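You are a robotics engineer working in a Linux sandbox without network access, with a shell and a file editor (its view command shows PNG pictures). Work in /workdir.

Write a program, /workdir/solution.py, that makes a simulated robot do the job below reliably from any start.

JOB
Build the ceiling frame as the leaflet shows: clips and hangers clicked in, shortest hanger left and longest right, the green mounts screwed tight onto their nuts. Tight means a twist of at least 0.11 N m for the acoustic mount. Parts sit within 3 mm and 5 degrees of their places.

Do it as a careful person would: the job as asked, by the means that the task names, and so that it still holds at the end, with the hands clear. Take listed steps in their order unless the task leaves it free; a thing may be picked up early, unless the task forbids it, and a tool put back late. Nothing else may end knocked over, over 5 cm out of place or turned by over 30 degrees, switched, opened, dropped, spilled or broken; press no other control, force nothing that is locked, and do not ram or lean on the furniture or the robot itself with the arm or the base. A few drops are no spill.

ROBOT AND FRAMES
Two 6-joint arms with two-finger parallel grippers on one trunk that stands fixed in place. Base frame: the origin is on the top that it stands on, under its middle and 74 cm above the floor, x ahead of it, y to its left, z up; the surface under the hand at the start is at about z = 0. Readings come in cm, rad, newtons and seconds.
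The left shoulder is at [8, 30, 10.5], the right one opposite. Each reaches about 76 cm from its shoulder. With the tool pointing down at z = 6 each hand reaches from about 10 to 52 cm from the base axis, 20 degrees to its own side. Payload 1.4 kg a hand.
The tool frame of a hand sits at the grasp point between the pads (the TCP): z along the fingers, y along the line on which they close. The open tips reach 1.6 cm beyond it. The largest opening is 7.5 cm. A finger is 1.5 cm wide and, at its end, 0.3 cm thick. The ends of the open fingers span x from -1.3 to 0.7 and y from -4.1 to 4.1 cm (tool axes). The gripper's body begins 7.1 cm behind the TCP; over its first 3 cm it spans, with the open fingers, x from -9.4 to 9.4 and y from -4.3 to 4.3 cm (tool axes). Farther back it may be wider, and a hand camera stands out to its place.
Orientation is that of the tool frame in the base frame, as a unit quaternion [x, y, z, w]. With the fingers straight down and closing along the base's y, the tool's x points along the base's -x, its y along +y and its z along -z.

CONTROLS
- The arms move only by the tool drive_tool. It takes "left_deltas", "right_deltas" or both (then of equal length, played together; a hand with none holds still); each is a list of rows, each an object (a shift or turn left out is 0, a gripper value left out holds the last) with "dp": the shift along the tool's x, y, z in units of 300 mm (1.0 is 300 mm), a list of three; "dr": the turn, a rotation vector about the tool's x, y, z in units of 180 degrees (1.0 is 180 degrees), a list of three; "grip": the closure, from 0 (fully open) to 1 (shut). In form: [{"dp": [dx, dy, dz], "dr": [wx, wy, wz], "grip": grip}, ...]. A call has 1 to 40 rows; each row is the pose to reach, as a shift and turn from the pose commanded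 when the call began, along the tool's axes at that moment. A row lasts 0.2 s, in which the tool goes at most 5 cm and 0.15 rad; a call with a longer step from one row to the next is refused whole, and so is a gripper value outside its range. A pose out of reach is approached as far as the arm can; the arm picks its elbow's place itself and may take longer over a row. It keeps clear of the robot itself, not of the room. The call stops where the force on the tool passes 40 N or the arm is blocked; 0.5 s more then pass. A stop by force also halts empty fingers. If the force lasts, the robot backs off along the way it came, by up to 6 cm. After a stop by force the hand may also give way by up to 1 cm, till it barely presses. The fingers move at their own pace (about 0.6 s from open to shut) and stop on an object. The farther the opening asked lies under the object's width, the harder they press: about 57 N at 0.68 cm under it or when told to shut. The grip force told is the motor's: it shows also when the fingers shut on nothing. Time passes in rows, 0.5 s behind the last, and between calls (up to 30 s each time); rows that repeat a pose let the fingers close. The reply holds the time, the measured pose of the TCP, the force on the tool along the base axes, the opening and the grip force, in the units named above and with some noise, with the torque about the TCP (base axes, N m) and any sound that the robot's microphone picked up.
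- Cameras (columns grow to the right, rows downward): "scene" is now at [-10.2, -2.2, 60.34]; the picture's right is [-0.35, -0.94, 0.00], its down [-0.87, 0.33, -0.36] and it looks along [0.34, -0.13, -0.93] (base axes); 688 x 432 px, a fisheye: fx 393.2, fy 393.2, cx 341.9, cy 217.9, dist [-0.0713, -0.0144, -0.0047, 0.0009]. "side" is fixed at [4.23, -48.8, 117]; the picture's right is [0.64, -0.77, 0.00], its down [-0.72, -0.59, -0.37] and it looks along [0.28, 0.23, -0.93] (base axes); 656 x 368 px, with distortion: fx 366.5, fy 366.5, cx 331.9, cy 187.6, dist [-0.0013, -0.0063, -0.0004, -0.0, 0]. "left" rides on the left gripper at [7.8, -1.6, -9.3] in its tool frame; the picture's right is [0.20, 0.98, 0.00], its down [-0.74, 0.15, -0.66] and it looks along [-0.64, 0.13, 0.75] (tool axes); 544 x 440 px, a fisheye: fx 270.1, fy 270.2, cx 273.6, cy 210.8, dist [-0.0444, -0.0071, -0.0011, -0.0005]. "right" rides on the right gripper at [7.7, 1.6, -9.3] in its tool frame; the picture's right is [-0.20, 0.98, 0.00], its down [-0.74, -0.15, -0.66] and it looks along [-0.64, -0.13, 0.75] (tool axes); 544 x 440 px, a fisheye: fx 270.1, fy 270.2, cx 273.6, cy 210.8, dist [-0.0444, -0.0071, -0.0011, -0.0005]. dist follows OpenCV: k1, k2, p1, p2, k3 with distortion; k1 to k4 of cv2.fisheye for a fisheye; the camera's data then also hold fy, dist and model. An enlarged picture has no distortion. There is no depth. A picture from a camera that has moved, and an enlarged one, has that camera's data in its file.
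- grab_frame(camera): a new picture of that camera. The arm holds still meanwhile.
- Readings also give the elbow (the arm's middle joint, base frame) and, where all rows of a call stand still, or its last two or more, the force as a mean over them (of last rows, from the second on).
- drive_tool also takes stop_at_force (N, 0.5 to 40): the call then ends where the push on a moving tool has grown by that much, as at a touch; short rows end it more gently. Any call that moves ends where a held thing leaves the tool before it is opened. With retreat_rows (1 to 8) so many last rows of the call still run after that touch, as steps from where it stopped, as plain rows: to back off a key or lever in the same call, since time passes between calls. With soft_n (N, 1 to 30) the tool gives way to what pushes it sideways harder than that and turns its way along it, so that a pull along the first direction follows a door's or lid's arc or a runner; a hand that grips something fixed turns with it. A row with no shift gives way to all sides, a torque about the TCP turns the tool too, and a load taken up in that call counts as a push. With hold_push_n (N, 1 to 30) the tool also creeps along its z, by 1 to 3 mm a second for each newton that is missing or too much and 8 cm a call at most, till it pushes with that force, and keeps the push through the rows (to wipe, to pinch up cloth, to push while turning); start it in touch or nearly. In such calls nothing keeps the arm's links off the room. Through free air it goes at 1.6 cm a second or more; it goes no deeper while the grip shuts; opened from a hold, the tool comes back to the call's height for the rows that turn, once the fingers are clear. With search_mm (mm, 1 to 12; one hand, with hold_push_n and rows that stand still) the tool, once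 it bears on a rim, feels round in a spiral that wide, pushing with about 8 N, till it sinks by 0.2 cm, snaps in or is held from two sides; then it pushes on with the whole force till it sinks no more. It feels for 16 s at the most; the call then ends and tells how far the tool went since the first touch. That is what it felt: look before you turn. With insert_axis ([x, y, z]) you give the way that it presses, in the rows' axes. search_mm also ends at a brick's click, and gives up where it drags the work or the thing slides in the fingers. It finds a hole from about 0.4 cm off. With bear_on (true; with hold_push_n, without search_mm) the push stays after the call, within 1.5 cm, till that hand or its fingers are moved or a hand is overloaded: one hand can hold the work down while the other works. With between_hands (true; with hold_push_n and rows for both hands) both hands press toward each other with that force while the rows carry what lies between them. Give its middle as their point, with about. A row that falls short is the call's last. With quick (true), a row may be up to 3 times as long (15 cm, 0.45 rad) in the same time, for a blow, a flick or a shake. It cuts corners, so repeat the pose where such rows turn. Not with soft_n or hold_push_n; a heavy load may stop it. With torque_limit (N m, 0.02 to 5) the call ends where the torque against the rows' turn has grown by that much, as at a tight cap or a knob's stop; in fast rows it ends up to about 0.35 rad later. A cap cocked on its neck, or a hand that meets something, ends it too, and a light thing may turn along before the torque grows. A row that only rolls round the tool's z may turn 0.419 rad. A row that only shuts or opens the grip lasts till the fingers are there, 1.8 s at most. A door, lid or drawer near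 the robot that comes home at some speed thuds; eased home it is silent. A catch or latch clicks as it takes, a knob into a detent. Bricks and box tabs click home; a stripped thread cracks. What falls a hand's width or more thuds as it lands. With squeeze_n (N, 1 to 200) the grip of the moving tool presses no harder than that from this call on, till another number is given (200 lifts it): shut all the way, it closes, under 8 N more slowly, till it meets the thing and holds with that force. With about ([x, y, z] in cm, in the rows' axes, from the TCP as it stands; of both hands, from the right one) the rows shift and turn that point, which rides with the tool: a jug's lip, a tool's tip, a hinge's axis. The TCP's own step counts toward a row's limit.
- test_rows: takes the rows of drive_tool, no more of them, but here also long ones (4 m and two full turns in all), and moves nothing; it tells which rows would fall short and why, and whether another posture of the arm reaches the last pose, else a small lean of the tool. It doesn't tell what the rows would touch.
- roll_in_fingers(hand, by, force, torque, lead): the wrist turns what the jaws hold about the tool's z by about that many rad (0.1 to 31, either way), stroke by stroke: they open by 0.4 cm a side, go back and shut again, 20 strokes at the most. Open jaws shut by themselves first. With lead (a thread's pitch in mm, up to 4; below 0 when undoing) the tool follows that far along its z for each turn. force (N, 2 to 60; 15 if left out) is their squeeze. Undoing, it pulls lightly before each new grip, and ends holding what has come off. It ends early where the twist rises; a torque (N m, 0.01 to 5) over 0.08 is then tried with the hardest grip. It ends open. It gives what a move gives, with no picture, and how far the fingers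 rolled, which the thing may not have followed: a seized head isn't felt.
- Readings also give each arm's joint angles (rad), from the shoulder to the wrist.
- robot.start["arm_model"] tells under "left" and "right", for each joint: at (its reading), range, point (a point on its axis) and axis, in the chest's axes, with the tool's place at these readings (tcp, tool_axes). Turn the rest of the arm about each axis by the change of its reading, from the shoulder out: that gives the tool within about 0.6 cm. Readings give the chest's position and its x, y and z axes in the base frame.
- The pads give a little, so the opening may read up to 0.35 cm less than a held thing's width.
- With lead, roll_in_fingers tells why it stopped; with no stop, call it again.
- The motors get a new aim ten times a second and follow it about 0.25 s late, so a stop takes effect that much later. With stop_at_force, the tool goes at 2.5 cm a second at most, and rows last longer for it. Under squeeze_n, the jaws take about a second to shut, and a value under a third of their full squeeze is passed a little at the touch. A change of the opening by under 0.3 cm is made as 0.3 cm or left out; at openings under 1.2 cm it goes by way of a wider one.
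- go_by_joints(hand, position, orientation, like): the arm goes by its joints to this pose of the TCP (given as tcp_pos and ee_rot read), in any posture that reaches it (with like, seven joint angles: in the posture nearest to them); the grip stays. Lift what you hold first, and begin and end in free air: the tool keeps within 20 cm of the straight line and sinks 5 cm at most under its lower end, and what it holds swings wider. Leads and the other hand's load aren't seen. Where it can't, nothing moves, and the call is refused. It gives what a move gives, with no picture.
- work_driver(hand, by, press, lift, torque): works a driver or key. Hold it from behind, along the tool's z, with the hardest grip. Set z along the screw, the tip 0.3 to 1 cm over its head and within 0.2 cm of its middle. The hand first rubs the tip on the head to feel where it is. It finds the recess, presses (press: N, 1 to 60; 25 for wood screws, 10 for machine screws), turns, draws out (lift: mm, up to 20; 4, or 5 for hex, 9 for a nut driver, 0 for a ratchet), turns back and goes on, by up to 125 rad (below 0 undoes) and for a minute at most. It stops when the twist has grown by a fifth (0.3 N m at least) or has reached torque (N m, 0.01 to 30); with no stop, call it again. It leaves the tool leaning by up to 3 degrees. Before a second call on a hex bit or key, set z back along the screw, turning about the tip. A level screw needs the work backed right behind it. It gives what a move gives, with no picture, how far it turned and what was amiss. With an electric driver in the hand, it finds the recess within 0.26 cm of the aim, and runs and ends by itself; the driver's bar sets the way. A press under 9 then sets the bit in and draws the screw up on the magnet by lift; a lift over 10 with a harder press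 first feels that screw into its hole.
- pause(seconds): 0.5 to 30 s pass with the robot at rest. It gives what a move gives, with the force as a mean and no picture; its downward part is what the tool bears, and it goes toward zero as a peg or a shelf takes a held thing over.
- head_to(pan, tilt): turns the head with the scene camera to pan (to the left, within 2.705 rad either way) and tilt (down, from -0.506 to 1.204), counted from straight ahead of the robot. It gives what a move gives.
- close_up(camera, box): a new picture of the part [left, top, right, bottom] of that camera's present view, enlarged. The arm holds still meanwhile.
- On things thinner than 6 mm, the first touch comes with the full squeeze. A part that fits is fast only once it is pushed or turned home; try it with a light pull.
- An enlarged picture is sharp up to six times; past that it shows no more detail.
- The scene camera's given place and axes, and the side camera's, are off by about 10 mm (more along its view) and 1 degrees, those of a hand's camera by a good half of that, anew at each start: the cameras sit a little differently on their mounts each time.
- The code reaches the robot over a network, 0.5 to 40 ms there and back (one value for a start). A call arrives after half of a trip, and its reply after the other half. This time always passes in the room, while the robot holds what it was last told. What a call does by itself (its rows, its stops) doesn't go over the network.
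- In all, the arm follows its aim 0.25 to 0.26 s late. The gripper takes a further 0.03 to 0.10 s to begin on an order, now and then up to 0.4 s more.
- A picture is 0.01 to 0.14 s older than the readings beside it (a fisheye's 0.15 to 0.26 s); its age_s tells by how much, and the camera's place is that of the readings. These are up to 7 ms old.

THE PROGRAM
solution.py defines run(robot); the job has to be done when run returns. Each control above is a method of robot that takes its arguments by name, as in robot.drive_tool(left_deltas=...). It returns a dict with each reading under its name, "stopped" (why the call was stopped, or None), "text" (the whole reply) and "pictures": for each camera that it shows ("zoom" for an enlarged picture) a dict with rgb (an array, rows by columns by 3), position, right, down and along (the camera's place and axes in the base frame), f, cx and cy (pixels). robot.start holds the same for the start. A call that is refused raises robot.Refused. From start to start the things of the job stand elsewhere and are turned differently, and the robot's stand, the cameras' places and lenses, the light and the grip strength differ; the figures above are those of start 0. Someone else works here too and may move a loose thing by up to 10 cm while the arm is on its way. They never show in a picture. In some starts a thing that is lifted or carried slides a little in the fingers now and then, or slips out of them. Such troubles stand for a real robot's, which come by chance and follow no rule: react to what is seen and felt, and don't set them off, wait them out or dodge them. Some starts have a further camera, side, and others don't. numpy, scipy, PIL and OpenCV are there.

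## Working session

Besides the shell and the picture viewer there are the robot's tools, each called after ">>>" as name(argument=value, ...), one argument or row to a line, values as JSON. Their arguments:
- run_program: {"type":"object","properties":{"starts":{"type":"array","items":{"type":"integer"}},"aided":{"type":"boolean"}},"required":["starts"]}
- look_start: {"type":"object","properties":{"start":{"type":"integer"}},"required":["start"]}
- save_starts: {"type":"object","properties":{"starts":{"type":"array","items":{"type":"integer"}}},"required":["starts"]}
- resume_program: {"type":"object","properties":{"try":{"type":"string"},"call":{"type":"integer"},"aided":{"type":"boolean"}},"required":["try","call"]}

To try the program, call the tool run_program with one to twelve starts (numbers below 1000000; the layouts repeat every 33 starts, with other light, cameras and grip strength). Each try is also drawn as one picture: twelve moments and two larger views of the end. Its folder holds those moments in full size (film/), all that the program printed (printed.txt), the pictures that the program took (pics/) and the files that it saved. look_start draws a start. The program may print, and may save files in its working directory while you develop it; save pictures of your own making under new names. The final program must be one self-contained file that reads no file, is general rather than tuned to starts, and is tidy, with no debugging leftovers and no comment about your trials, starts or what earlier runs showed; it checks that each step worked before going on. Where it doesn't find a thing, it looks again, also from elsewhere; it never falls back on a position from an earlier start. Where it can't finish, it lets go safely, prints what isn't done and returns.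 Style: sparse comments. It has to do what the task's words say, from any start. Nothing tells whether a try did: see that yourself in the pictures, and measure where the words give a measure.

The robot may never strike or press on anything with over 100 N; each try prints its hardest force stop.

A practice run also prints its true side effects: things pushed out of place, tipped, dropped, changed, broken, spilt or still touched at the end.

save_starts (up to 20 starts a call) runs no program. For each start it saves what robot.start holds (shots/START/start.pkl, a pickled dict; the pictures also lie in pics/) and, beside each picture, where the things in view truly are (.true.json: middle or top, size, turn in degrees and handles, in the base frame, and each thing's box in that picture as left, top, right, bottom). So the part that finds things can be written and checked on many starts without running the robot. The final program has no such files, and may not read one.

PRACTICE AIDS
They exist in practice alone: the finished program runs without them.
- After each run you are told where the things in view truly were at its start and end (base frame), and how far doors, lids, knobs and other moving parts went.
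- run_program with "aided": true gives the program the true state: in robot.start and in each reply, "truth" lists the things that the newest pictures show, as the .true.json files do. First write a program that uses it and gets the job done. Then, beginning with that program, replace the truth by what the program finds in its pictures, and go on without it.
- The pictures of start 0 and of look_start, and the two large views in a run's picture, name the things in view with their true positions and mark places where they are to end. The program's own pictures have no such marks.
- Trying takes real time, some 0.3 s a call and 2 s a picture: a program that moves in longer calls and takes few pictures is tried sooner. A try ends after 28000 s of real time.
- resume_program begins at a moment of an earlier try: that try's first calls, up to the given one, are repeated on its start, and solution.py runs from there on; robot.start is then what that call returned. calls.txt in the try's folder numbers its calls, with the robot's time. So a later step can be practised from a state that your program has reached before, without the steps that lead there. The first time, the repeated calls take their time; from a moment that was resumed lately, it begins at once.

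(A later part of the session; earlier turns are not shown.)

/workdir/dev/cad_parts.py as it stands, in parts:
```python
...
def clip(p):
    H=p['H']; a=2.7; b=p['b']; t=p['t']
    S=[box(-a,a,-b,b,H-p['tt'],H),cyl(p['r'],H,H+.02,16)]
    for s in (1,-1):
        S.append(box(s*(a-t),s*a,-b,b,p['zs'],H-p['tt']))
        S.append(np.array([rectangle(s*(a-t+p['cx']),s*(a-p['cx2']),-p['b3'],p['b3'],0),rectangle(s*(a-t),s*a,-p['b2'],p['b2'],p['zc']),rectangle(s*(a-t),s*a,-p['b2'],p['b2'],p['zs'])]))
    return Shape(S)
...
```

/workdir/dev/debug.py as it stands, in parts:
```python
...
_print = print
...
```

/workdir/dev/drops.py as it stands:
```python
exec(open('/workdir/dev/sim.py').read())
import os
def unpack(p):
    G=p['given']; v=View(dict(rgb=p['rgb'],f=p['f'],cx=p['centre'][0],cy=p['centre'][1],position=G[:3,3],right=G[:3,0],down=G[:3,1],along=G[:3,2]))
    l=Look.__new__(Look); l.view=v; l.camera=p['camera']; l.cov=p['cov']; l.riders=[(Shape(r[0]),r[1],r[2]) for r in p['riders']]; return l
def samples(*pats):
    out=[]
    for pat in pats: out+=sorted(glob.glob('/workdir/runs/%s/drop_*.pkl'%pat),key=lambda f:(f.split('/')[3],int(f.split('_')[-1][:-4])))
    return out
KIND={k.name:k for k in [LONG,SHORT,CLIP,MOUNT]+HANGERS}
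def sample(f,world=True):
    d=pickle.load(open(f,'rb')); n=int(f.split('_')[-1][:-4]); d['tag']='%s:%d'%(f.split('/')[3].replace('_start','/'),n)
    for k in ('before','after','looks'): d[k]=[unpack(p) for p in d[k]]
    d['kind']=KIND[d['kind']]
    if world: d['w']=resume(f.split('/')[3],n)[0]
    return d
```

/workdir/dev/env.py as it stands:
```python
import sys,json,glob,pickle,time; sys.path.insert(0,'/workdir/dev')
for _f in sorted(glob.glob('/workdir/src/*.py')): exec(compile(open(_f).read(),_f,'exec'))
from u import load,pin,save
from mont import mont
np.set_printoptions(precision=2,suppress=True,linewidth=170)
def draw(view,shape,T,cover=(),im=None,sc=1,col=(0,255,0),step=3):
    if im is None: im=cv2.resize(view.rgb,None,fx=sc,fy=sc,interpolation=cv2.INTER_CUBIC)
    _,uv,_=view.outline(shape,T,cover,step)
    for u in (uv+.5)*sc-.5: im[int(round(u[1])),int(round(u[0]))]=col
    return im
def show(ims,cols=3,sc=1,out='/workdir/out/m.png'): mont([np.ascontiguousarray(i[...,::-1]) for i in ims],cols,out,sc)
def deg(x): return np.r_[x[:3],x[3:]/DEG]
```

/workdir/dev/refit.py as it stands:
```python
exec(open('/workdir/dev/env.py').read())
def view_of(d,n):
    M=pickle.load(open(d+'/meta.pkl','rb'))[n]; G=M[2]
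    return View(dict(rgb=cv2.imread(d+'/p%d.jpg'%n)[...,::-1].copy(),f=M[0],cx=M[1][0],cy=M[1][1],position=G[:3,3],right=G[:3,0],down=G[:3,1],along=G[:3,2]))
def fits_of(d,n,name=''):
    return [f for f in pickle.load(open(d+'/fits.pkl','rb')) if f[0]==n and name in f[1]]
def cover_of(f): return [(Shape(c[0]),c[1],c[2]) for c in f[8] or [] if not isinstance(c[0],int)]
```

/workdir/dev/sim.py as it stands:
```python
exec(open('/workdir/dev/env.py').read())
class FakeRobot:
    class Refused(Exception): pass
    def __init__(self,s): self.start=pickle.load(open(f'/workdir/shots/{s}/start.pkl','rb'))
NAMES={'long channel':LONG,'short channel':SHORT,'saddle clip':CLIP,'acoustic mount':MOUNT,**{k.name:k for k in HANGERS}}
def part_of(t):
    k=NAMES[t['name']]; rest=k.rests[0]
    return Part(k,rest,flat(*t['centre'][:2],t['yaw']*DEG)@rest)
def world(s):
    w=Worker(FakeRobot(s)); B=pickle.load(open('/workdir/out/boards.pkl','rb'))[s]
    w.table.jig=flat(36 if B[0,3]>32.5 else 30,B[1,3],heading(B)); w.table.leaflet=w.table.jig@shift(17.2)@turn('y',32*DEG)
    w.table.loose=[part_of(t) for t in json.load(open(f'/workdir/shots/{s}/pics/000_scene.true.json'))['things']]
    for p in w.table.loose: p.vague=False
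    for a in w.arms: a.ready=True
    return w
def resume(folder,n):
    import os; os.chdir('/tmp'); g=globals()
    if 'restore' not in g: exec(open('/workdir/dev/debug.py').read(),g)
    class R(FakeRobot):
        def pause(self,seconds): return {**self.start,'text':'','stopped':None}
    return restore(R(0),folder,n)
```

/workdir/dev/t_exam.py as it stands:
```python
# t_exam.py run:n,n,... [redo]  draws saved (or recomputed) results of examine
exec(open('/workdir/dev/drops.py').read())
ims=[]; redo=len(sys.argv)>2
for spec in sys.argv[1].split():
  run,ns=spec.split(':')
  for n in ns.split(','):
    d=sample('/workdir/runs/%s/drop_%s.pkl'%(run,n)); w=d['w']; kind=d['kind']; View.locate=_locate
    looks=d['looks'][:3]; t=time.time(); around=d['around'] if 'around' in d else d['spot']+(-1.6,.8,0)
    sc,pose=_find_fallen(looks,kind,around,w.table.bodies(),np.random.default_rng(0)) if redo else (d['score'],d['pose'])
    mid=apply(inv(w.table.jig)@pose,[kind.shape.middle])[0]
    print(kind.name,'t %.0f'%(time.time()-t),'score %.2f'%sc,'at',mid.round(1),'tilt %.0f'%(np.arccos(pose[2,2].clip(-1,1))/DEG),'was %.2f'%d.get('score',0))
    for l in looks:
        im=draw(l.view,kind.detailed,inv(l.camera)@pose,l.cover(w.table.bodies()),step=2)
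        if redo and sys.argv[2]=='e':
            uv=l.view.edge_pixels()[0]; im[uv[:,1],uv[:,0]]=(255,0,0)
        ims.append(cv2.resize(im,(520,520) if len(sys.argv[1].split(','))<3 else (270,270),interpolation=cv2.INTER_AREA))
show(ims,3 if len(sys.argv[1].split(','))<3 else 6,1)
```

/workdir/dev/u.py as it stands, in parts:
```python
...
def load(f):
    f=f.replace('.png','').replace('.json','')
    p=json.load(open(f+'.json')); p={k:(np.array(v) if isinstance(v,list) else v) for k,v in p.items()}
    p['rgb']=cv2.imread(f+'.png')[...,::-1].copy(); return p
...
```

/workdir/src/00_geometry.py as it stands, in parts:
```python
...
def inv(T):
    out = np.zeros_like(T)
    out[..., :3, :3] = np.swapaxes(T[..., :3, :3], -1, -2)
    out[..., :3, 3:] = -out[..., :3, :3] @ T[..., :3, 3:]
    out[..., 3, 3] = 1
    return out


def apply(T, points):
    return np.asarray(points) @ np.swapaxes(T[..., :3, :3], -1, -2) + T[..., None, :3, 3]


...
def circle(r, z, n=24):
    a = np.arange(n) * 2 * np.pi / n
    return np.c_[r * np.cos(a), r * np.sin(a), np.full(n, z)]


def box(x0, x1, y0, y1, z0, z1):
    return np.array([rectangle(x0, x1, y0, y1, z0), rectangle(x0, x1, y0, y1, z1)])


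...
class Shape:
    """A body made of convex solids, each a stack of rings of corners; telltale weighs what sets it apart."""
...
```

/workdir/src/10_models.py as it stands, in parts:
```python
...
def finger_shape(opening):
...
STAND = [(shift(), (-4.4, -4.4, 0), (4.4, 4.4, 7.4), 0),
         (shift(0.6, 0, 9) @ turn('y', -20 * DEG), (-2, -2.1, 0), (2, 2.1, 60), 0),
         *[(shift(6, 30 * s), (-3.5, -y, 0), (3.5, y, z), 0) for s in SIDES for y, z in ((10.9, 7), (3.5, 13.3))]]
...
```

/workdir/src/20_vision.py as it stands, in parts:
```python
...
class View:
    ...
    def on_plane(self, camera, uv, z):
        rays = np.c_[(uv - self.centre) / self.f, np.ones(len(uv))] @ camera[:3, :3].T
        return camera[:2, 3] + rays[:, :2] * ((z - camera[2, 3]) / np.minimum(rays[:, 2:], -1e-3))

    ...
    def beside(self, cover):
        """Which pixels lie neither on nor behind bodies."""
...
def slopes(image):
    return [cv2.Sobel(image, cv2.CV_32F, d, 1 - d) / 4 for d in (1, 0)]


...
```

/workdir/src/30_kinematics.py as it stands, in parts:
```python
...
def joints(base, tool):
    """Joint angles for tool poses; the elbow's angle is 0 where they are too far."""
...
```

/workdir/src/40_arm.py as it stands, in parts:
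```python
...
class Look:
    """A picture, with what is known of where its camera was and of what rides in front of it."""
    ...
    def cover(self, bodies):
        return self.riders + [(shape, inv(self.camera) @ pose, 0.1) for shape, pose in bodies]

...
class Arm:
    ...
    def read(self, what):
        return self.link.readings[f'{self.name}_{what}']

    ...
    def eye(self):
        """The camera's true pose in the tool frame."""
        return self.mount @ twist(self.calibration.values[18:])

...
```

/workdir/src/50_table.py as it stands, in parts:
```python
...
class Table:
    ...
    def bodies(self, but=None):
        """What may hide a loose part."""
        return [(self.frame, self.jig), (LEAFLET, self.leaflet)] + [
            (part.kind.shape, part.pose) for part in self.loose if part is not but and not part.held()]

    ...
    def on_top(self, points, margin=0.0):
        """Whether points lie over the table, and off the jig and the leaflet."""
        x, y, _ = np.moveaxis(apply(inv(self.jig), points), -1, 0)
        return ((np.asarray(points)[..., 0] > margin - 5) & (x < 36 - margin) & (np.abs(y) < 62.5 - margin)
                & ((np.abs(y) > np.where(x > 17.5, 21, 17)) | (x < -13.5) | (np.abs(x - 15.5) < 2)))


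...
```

View /workdir/out/m.png

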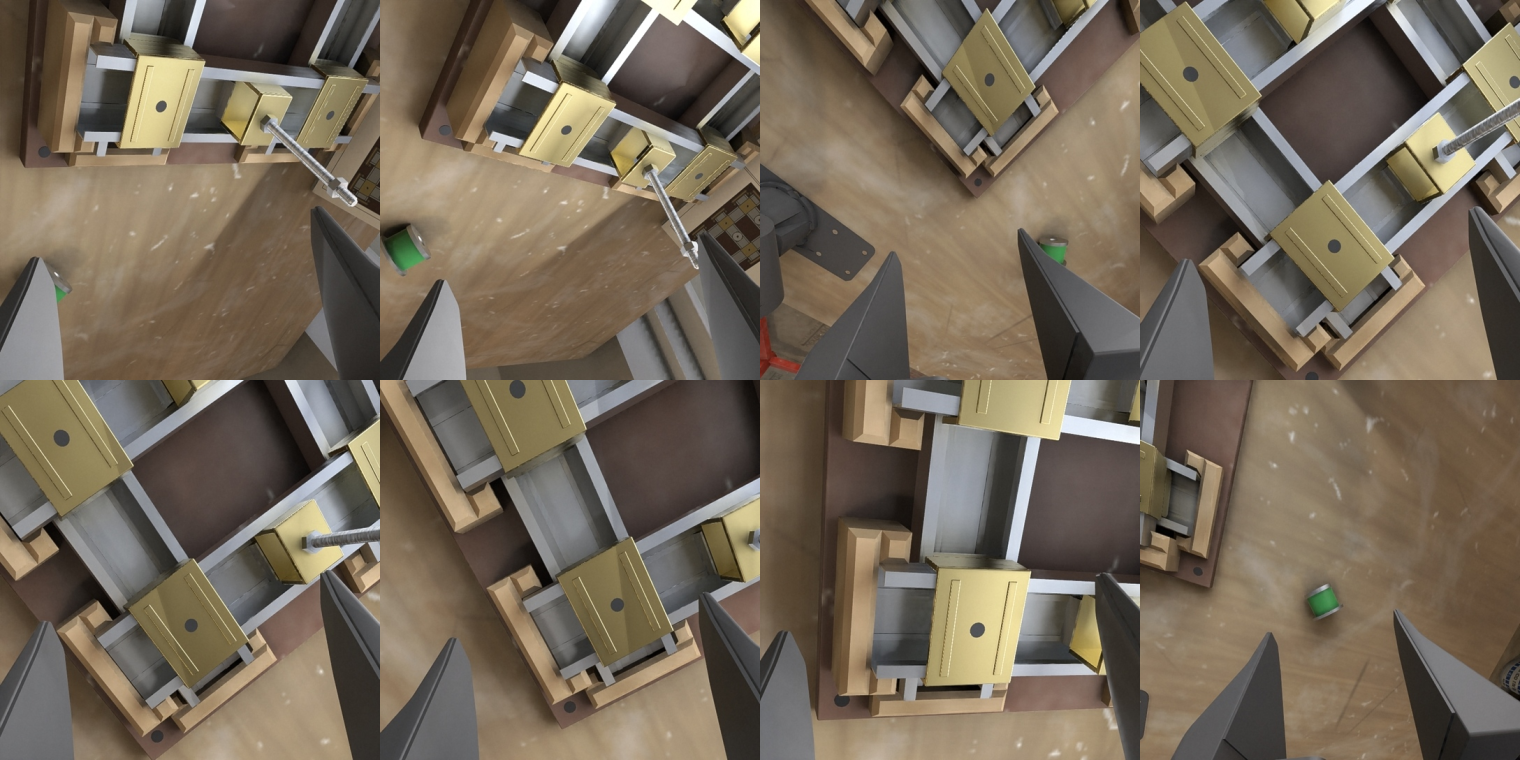

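```bash
cd /workdir; python3 dev/t_exam.py '045_start32:388 045_start56:419,443,451' r; cat > dev/t_obj.py <<'E'
exec(open('/workdir/dev/drops.py').read()); exec(open('/workdir/dev/refit.py').read().split('\n',1)[1])
ims=[]
for folder,cp,P,first in (('045_start52',1209,(24.9,-55.2,1.7),1200),('045_start32',388,(40.5,-31.5,1.5),380)):
    w=resume(folder,cp)[0]; d='/workdir/runs/'+folder; M=pickle.load(open(d+'/meta.pkl','rb')); table=w.table
    ns=[n for n,(f,c,G) in M.items() if n>first and f<420 and G[2,3]<55][:9]
    for n in ns:
        v=view_of(d,n); arm=min(w.arms,key=lambda a:-a.side*v.given[1,3])
        riders=[(finger_shape(7.5), inv(arm.eye()), 0.08),(Shape([box(-9.4, 1, -6, 6, -9, -6.3)]), inv(arm.eye()), 0)]
        look=Look(v,arm.calibration,joints(arm.base,v.given@inv(arm.mount)),riders)
        stand=Shape([apply(T,box(lo[0]-2,hi[0]+2,lo[1]-2,hi[1]+2,lo[2],hi[2])) for T,lo,hi,_ in STAND])
        free=cv2.erode(v.beside(look.cover(table.bodies()+[(stand,np.eye(4))])).astype('u1'),np.ones((9,9)))
        e=np.clip(np.linalg.norm(np.dstack(slopes(v.log)),axis=2)-.15,0,.3)*free
        size=2*v.f/35; e=cv2.GaussianBlur(e.astype('f4'),(0,0),size)
        vv,u=np.nonzero((e>=cv2.dilate(e,np.ones((2*int(size)+9,)*2)))&(e>.002)); sp=np.c_[v.on_plane(look.camera,np.c_[u,vv],1.5),np.full(len(u),1.5)]
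        ok=table.on_top(sp,2); o=[i for i in np.argsort(-e[vv,u]) if ok[i]][:4]
        _print(n,[(round(float(e[vv[i],u[i]]),3),'HIT' if np.linalg.norm(sp[i]-P)<3.5 else sp[i,:2].round().tolist()) for i in o])
        im=v.rgb.copy()
        for i in o: cv2.circle(im,(int(u[i]),int(vv[i])),int(size),(255,0,0),2)
        ims.append(cv2.resize(im,(260,260),interpolation=cv2.INTER_AREA))
show(ims,6)
E
python3 dev/t_obj.py
```

```text
1211 [(0.02, 'HIT'), (0.012, [22.0, -42.0]), (0.009, [39.0, -43.0]), (0.006, [35.0, -52.0])]
1260 [(0.035, 'HIT'), (0.007, [41.0, -53.0]), (0.005, [35.0, -52.0]), (0.003, [37.0, -47.0])]
1338 [(0.054, 'HIT'), (0.048, [21.0, -41.0]), (0.034, [21.0, -32.0]), (0.002, [8.0, -85.0])]
1357 [(0.026, [52.0, -33.0]), (0.012, [25.0, -59.0]), (0.009, [41.0, -44.0]), (0.008, [42.0, -53.0])]
1376 [(0.047, 'HIT'), (0.009, [41.0, -54.0]), (0.006, [37.0, -47.0]), (0.006, [7.0, -46.0])]
1424 [(0.056, [26.0, -60.0]), (0.024, [11.0, -85.0]), (0.014, [14.0, -16.0]), (0.005, [16.0, -2.0])]
1622 [(0.006, 'HIT'), (0.005, [40.0, -44.0]), (0.005, [34.0, -51.0]), (0.004, [36.0, -46.0])]
1669 [(0.035, 'HIT'), (0.007, [41.0, -53.0]), (0.005, [35.0, -52.0]), (0.003, [38.0, -64.0])]
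1713 [(0.013, [16.0, -18.0]), (0.011, [22.0, -46.0]), (0.005, [20.0, -6.0])]
398 [(0.049, 'HIT'), (0.044, [49.0, -27.0]), (0.029, 'HIT'), (0.012, [42.0, -53.0])]
401 [(0.067, [48.0, -9.0]), (0.044, [49.0, -27.0]), (0.028, 'HIT'), (0.006, 'HIT')]
489 [(0.042, [20.0, -12.0]), (0.041, [19.0, -23.0]), (0.038, [37.0, -30.0]), (0.037, [19.0, -16.0])]
563 []
606 [(0.039, 'HIT'), (0.033, [39.0, -35.0]), (0.015, [45.0, -47.0]), (0.003, [37.0, -25.0])]
655 [(0.04, [62.0, -29.0]), (0.011, [32.0, -54.0])]
671 [(0.033, [39.0, -35.0]), (0.031, [36.0, -33.0]), (0.015, [45.0, -53.0]), (0.012, [-2.0, -48.0])]
682 [(0.014, [-2.0, 27.0]), (0.01, [17.0, -6.0])]
889 [(0.057, 'HIT')]Traceback (most recent call last):
  File "/workdir/dev/t_exam.py", line 9, in <module>
    sc,pose=_find_fallen(looks,kind,around,w.table.bodies(),np.random.default_rng(0)) if redo else (d['score'],d['pose'])
            ~~~~~~~~~~~~^^^^^^^^^^^^^^^^^^^^^^^^^^^^^^^^^^^^^^^^^^^^^^^^^^^^^^^^^^^^^
  File "/workdir/src/50_table.py", line 265, in find_fallen
    look.view.disregard(shape, inv(look.camera) @ pose)
    ~~~~~~~~~~~~~~~~~~~^^^^^^^^^^^^^^^^^^^^^^^^^^^^^^^^
  File "/workdir/src/20_vision.py", line 45, in disregard
    _, known, across = self.outline(shape, T, step=1.5)
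                       ~~~~~~~~~~~~^^^^^^^^^^^^^^^^^^^^
  File "/workdir/src/20_vision.py", line 78, in outline
    edge, fraction = shape.edge_points(inv(T)[:3, 3], step / self.f)
                     ~~~~~~~~~~~~~~~~~^^^^^^^^^^^^^^^^^^^^^^^^^^^^^^
  File "/workdir/src/00_geometry.py", line 189, in edge_points
    shown = np.where(self.smooth, c1 * c2 < 0, np.maximum(c1, c2) > 0.05) & ~self.seam
                                                                             ^^^^^^^^^
AttributeError: 'Shape' object has no attribute 'seam'
```

View /workdir/out/m.png

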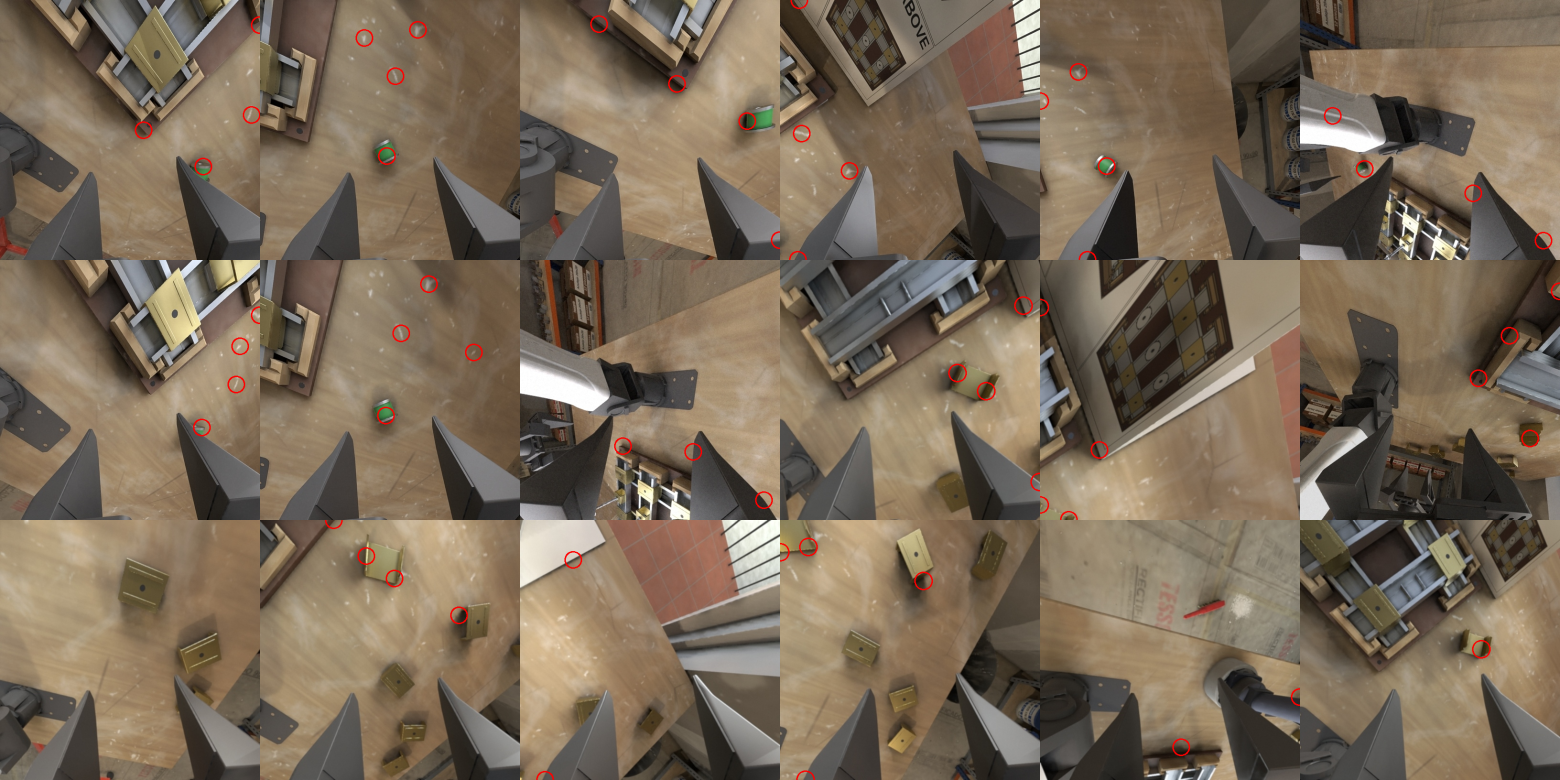

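```bash
cd /workdir && ls && wc -l src/*.py && cat dev/build.py && cat dev/debug.py && cat dev/sim.py && cat dev/t_exam.py
```

```text
dev
exp
out
pics
runs
shots
solution.py
src
start0
   196 src/00_geometry.py
   204 src/10_models.py
   274 src/20_vision.py
    91 src/30_kinematics.py
   289 src/40_arm.py
   286 src/50_table.py
   218 src/60_planning.py
   249 src/70_job.py
   338 src/80_skills.py
  2145 total
import glob,sys
def source(): return '\n\n'.join(open(f).read() for f in sorted(glob.glob('/workdir/src/*.py')))
if __name__=='__main__':
    s=source()
    for f in sys.argv[1:]: s+='\n\n'+open(f).read()
    open('/workdir/solution.py','w').write(s); print(len(s.splitlines()),'lines')
# ---- development hooks (never part of the final program)
import pickle, sys, time, traceback
np.set_printoptions(precision=2, suppress=True, linewidth=200)
LOG = open('log.txt', 'w'); FITS = []; META = {}; STATE = {'n': 0, 'clock': 0, 'truth': None}
_print = print
def log(*a):
    _print('%4d %6.1f' % (STATE['n'], STATE['clock']), *a, file=LOG); LOG.flush()
def deg(x): return np.r_[x[:3], x[3:] / DEG]
def name_of(shape):
    for k in [LONG, SHORT, CLIP, MOUNT] + HANGERS:
        if k.shape is shape: return k.name
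    return 'leaflet' if shape is LEAFLET else 'frame' if len(shape.solids) > 30 else 'other%d' % len(shape.solids)
_call = Link.__call__
def call(self, name, **k):
    STATE['n'] += 1
    r = _call(self, name, **k); STATE['clock'] = r.get('clock', STATE['clock'])
    if 'truth' in r: STATE['truth'] = r['truth']
    if name not in ('close_up', 'head_to', 'pause'):
        h = k.get('hand') or ('left' if 'left_deltas' in k else 'right'); opts = {a: b for a, b in k.items() if 'deltas' not in a}
        extra = [l for l in r['text'].split('\n') if l.strip() and not l.startswith(('clock', 'left_', 'right_', 'chest', 'head', 'truth')) and 'joints allow' not in l and not (l.startswith('stops so far') and len(l) < 20)]
        log(' .', name[:5], h[0], len(k.get(h + '_deltas', ())), opts or '', np.array(r[h + '_tcp_pos']), 'F', np.array(r[h + '_wrist_force']), 'M', np.array(r[h + '_wrist_torque']), 'w', r[h + '_grip_width'], r[h + '_finger_force'], ' | '.join(extra)[:400])
    return r
Link.__call__ = call
_picture = Link.picture
def picture(self, camera, *a, **k):
    v = _picture(self, camera, *a, **k); v.n = STATE['n']; v.cam = camera
    cv2.imwrite('p%d.jpg' % v.n, v.rgb[..., ::-1], [1, 97]); META[v.n] = (v.f, v.centre, v.given); return v
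Link.picture = picture
_locate = View.locate
def locate(self, shape, prior, cov, cover=(), searches=2):
    f = _locate(self, shape, prior, cov, cover, searches); who = sys._getframe(2).f_code.co_name
    if who != 'spot_parts':
        log(' fit', self.cam, 'pic', self.n, name_of(shape), 's %.2f %.2f n %d p %.0f sur %.1f' % (f.score, f.plain, f.count, f.proof, f.surprise), deg(untwist(inv(prior) @ f.pose)))
        FITS.append((self.n, name_of(shape), f.score, self.outline(shape, f.pose, cover, 3)[1].astype('f2'), prior, cov, f.pose, f.information, [(c[0].solids if len(c[0].solids) < 30 else len(c[0].solids), c[1], c[2]) for c in cover] if self.cam != 'scene' else None))
    return f
View.locate = locate
def traced(cls, *names):
    for n in names:
        def wrap(fn, n=n):
            def g(self, *a, **k):
                log('>', n, *[getattr(x, 'name', None) or getattr(getattr(x, 'kind', None), 'name', '') for x in a])
                try: return fn(self, *a, **k)
                except Trouble as e: log('! trouble in', n, e); raise
            return g
        if hasattr(cls, n): setattr(cls, n, wrap(getattr(cls, n)))
traced(Worker, 'find_jig', 'survey', 'search_by_hand', 'search_by_head')
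def dump(w=None):
    pickle.dump(FITS, open('fits.pkl', 'wb')); pickle.dump(META, open('meta.pkl', 'wb'))

traced(Builder, 'pick', 'put_down', 'fit', 'screw_down')
def describe(hop):
    if hop is None: return 'none'
    T = hop.pose @ hop.grasp.pose; P = hop.part.pose @ hop.grasp.pose
    return '%s %s %s lean %.0f to %s lean %.0f w %.1f%s %s cost %.1f' % (hop.part.kind.name, hop.arm.name, hop.part.middle().round(1), np.arccos(-P[2, 2].clip(-1, 1)) / DEG, T[:3, 3].round(1), np.arccos(-T[2, 2].clip(-1, 1)) / DEG, hop.grasp.width, ' rough' * hop.grasp.rough, 'PLACE' if hop.place is not None else 'spot', hop.cost)
def print(*a, **k):
    log('PRINT', *a); _print('%d:' % STATE['n'], *a, **k)
_advance = Builder.advance
def advance(self):
    self.link('pause', seconds=0.5); checkpoint(self); _advance(self)
Builder.advance = advance
_survey = Worker.survey
def survey(self, *a):
    _survey(self, *a); log('KNOWN', ' '.join('%s(%.0f,%.0f)' % (p.kind.name[0] + p.kind.name.split()[-1][:2], *p.middle()[:2]) for p in self.table.loose), 'missing', [k.name for k in self.missing()])
Worker.survey = survey
_run = run
def run(robot):
    t0 = time.time()
    try: _run(robot)
    except Exception: _print('\n'.join(l[:160] for l in traceback.format_exc(limit=-4).split('\n') if '~~' not in l and '^^' not in l))
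    finally: dump(); _print('real %.0f s, cpu %.0f s' % (time.time() - t0, time.process_time()))
KINDS = [LONG, SHORT, CLIP, MOUNT] + HANGERS
def shared(w):
    return [w.link, JIG] + KINDS + [r for k in KINDS for r in k.rests] + [p for s in STEPS for _, p in s] + [w.head.calibration.model] + w.arms + [Part, Table, Shape, Hop, Grasp, JIG.telltale] + [r for k in KINDS for r in k.all_rests[len(k.rests):]]
def checkpoint(w, **more):
    S = shared(w)
    class P(pickle.Pickler):
        def persistent_id(self, o): return next((i for i, x in enumerate(S) if x is o), None)
    cal = lambda c: {k: v for k, v in c.__dict__.items() if k != 'model'}
    with open('cp_%d.pkl' % STATE['n'], 'wb') as f:
        P(f).dump(dict(table=w.table, head=cal(w.head.calibration), arms=[({k: v for k, v in a.__dict__.items() if k != 'calibration'}, cal(a.calibration)) for a in w.arms], more=more, lenses={k: {**v, 'rgb': v['rgb'].shape} for k, v in w.link.start['pictures'].items()}))
def restore(robot, folder, n):
    class R:
        start = pickle.load(open('/workdir/shots/0/start.pkl', 'rb')); Refused = robot.Refused
    w = Builder(R); S = shared(w)
    class U(pickle.Unpickler):
        def persistent_load(self, i): return S[i]
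    d = U(open('/workdir/runs/%s/cp_%d.pkl' % (folder, n), 'rb')).load()
    w.table = d['table']; w.head.calibration.__dict__.update(d['head'])
    for a, (own, cal) in zip(w.arms, d['arms']): a.__dict__.update(own); a.calibration.__dict__.update(cal)
    w.link.robot = robot; w.link.start = {'pictures': {k: {**v, 'rgb': np.zeros(v['rgb']) if isinstance(v['rgb'], tuple) else v['rgb']} for k, v in d['lenses'].items()}}; STATE['n'] = n
    w.link.readings = robot.start
    return w, d['more']
def truth_of(name):
    return [(t['centre'], t.get('yaw'), t.get('tilt')) for t in STATE['truth'] or [] if name in t['name']]
def pack(look):
    v = look.view
    return dict(rgb=v.rgb, f=v.f, centre=v.centre, given=v.given, camera=look.camera, cov=look.cov, riders=[(r[0].solids, r[1], r[2]) for r in look.riders])
_find_fallen = find_fallen
def find_fallen(looks, kind, around, bodies, random):
    w = sys._getframe(1).f_locals['self']; checkpoint(w); View.locate = _locate
    try: score, pose = _find_fallen(looks, kind, around, bodies, random)
    finally: View.locate = locate
    back = inv(w.table.jig); mid = apply(pose, [kind.shape.middle])[0]
    truth = [(apply(back, [t['centre']])[0].round(0).tolist(), t['tilt']) for t in STATE['truth'] or [] if kind.name.split()[-1] in t['name'] and np.linalg.norm(t['centre'] - around) < 12]
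    log('EXAM', kind.name, 'around', apply(back, [around])[0].round(0), 'score %.2f' % score, 'at', apply(back, [mid])[0].round(1), 'tilt %.0f' % (np.arccos(pose[2, 2].clip(-1, 1)) / DEG), truth)
    pickle.dump(dict(kind=kind.name, around=around, score=score, pose=pose, looks=[pack(l) for l in looks], before=[], after=[]), open('drop_%d.pkl' % STATE['n'], 'wb'))
    return score, pose
traced(Worker, 'search_by_change')
exec(open('/workdir/dev/env.py').read())
class FakeRobot:
    class Refused(Exception): pass
    def __init__(self,s): self.start=pickle.load(open(f'/workdir/shots/{s}/start.pkl','rb'))
NAMES={'long channel':LONG,'short channel':SHORT,'saddle clip':CLIP,'acoustic mount':MOUNT,**{k.name:k for k in HANGERS}}
def part_of(t):
    k=NAMES[t['name']]; rest=k.rests[0]
    return Part(k,rest,flat(*t['centre'][:2],t['yaw']*DEG)@rest)
def world(s):
    w=Worker(FakeRobot(s)); B=pickle.load(open('/workdir/out/boards.pkl','rb'))[s]
    w.table.jig=flat(36 if B[0,3]>32.5 else 30,B[1,3],heading(B)); w.table.leaflet=w.table.jig@shift(17.2)@turn('y',32*DEG)
    w.table.loose=[part_of(t) for t in json.load(open(f'/workdir/shots/{s}/pics/000_scene.true.json'))['things']]
    for p in w.table.loose: p.vague=False
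    for a in w.arms: a.ready=True
    return w
def resume(folder,n):
    import os; os.chdir('/tmp'); g=globals()
    if 'restore' not in g: exec(open('/workdir/dev/debug.py').read(),g)
    class R(FakeRobot):
        def pause(self,seconds): return {**self.start,'text':'','stopped':None}
    return restore(R(0),folder,n)
# t_exam.py run:n,n,... [redo]  draws saved (or recomputed) results of examine
exec(open('/workdir/dev/drops.py').read())
ims=[]; redo=len(sys.argv)>2
for spec in sys.argv[1].split():
  run,ns=spec.split(':')
  for n in ns.split(','):
    d=sample('/workdir/runs/%s/drop_%s.pkl'%(run,n)); w=d['w']; kind=d['kind']; View.locate=_locate
    looks=d['looks'][:3]; t=time.time(); around=d['around'] if 'around' in d else d['spot']+(-1.6,.8,0)
    sc,pose=_find_fallen(looks,kind,around,w.table.bodies(),np.random.default_rng(0)) if redo else (d['score'],d['pose'])
    mid=apply(inv(w.table.jig)@pose,[kind.shape.middle])[0]
    print(kind.name,'t %.0f'%(time.time()-t),'score %.2f'%sc,'at',mid.round(1),'tilt %.0f'%(np.arccos(pose[2,2].clip(-1,1))/DEG),'was %.2f'%d.get('score',0))
    for l in looks:
        im=draw(l.view,kind.detailed,inv(l.camera)@pose,l.cover(w.table.bodies()),step=2)
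        if redo and sys.argv[2]=='e':
            uv=l.view.edge_pixels()[0]; im[uv[:,1],uv[:,0]]=(255,0,0)
        ims.append(cv2.resize(im,(520,520) if len(sys.argv[1].split(','))<3 else (270,270),interpolation=cv2.INTER_AREA))
show(ims,3 if len(sys.argv[1].split(','))<3 else 6,1)
```

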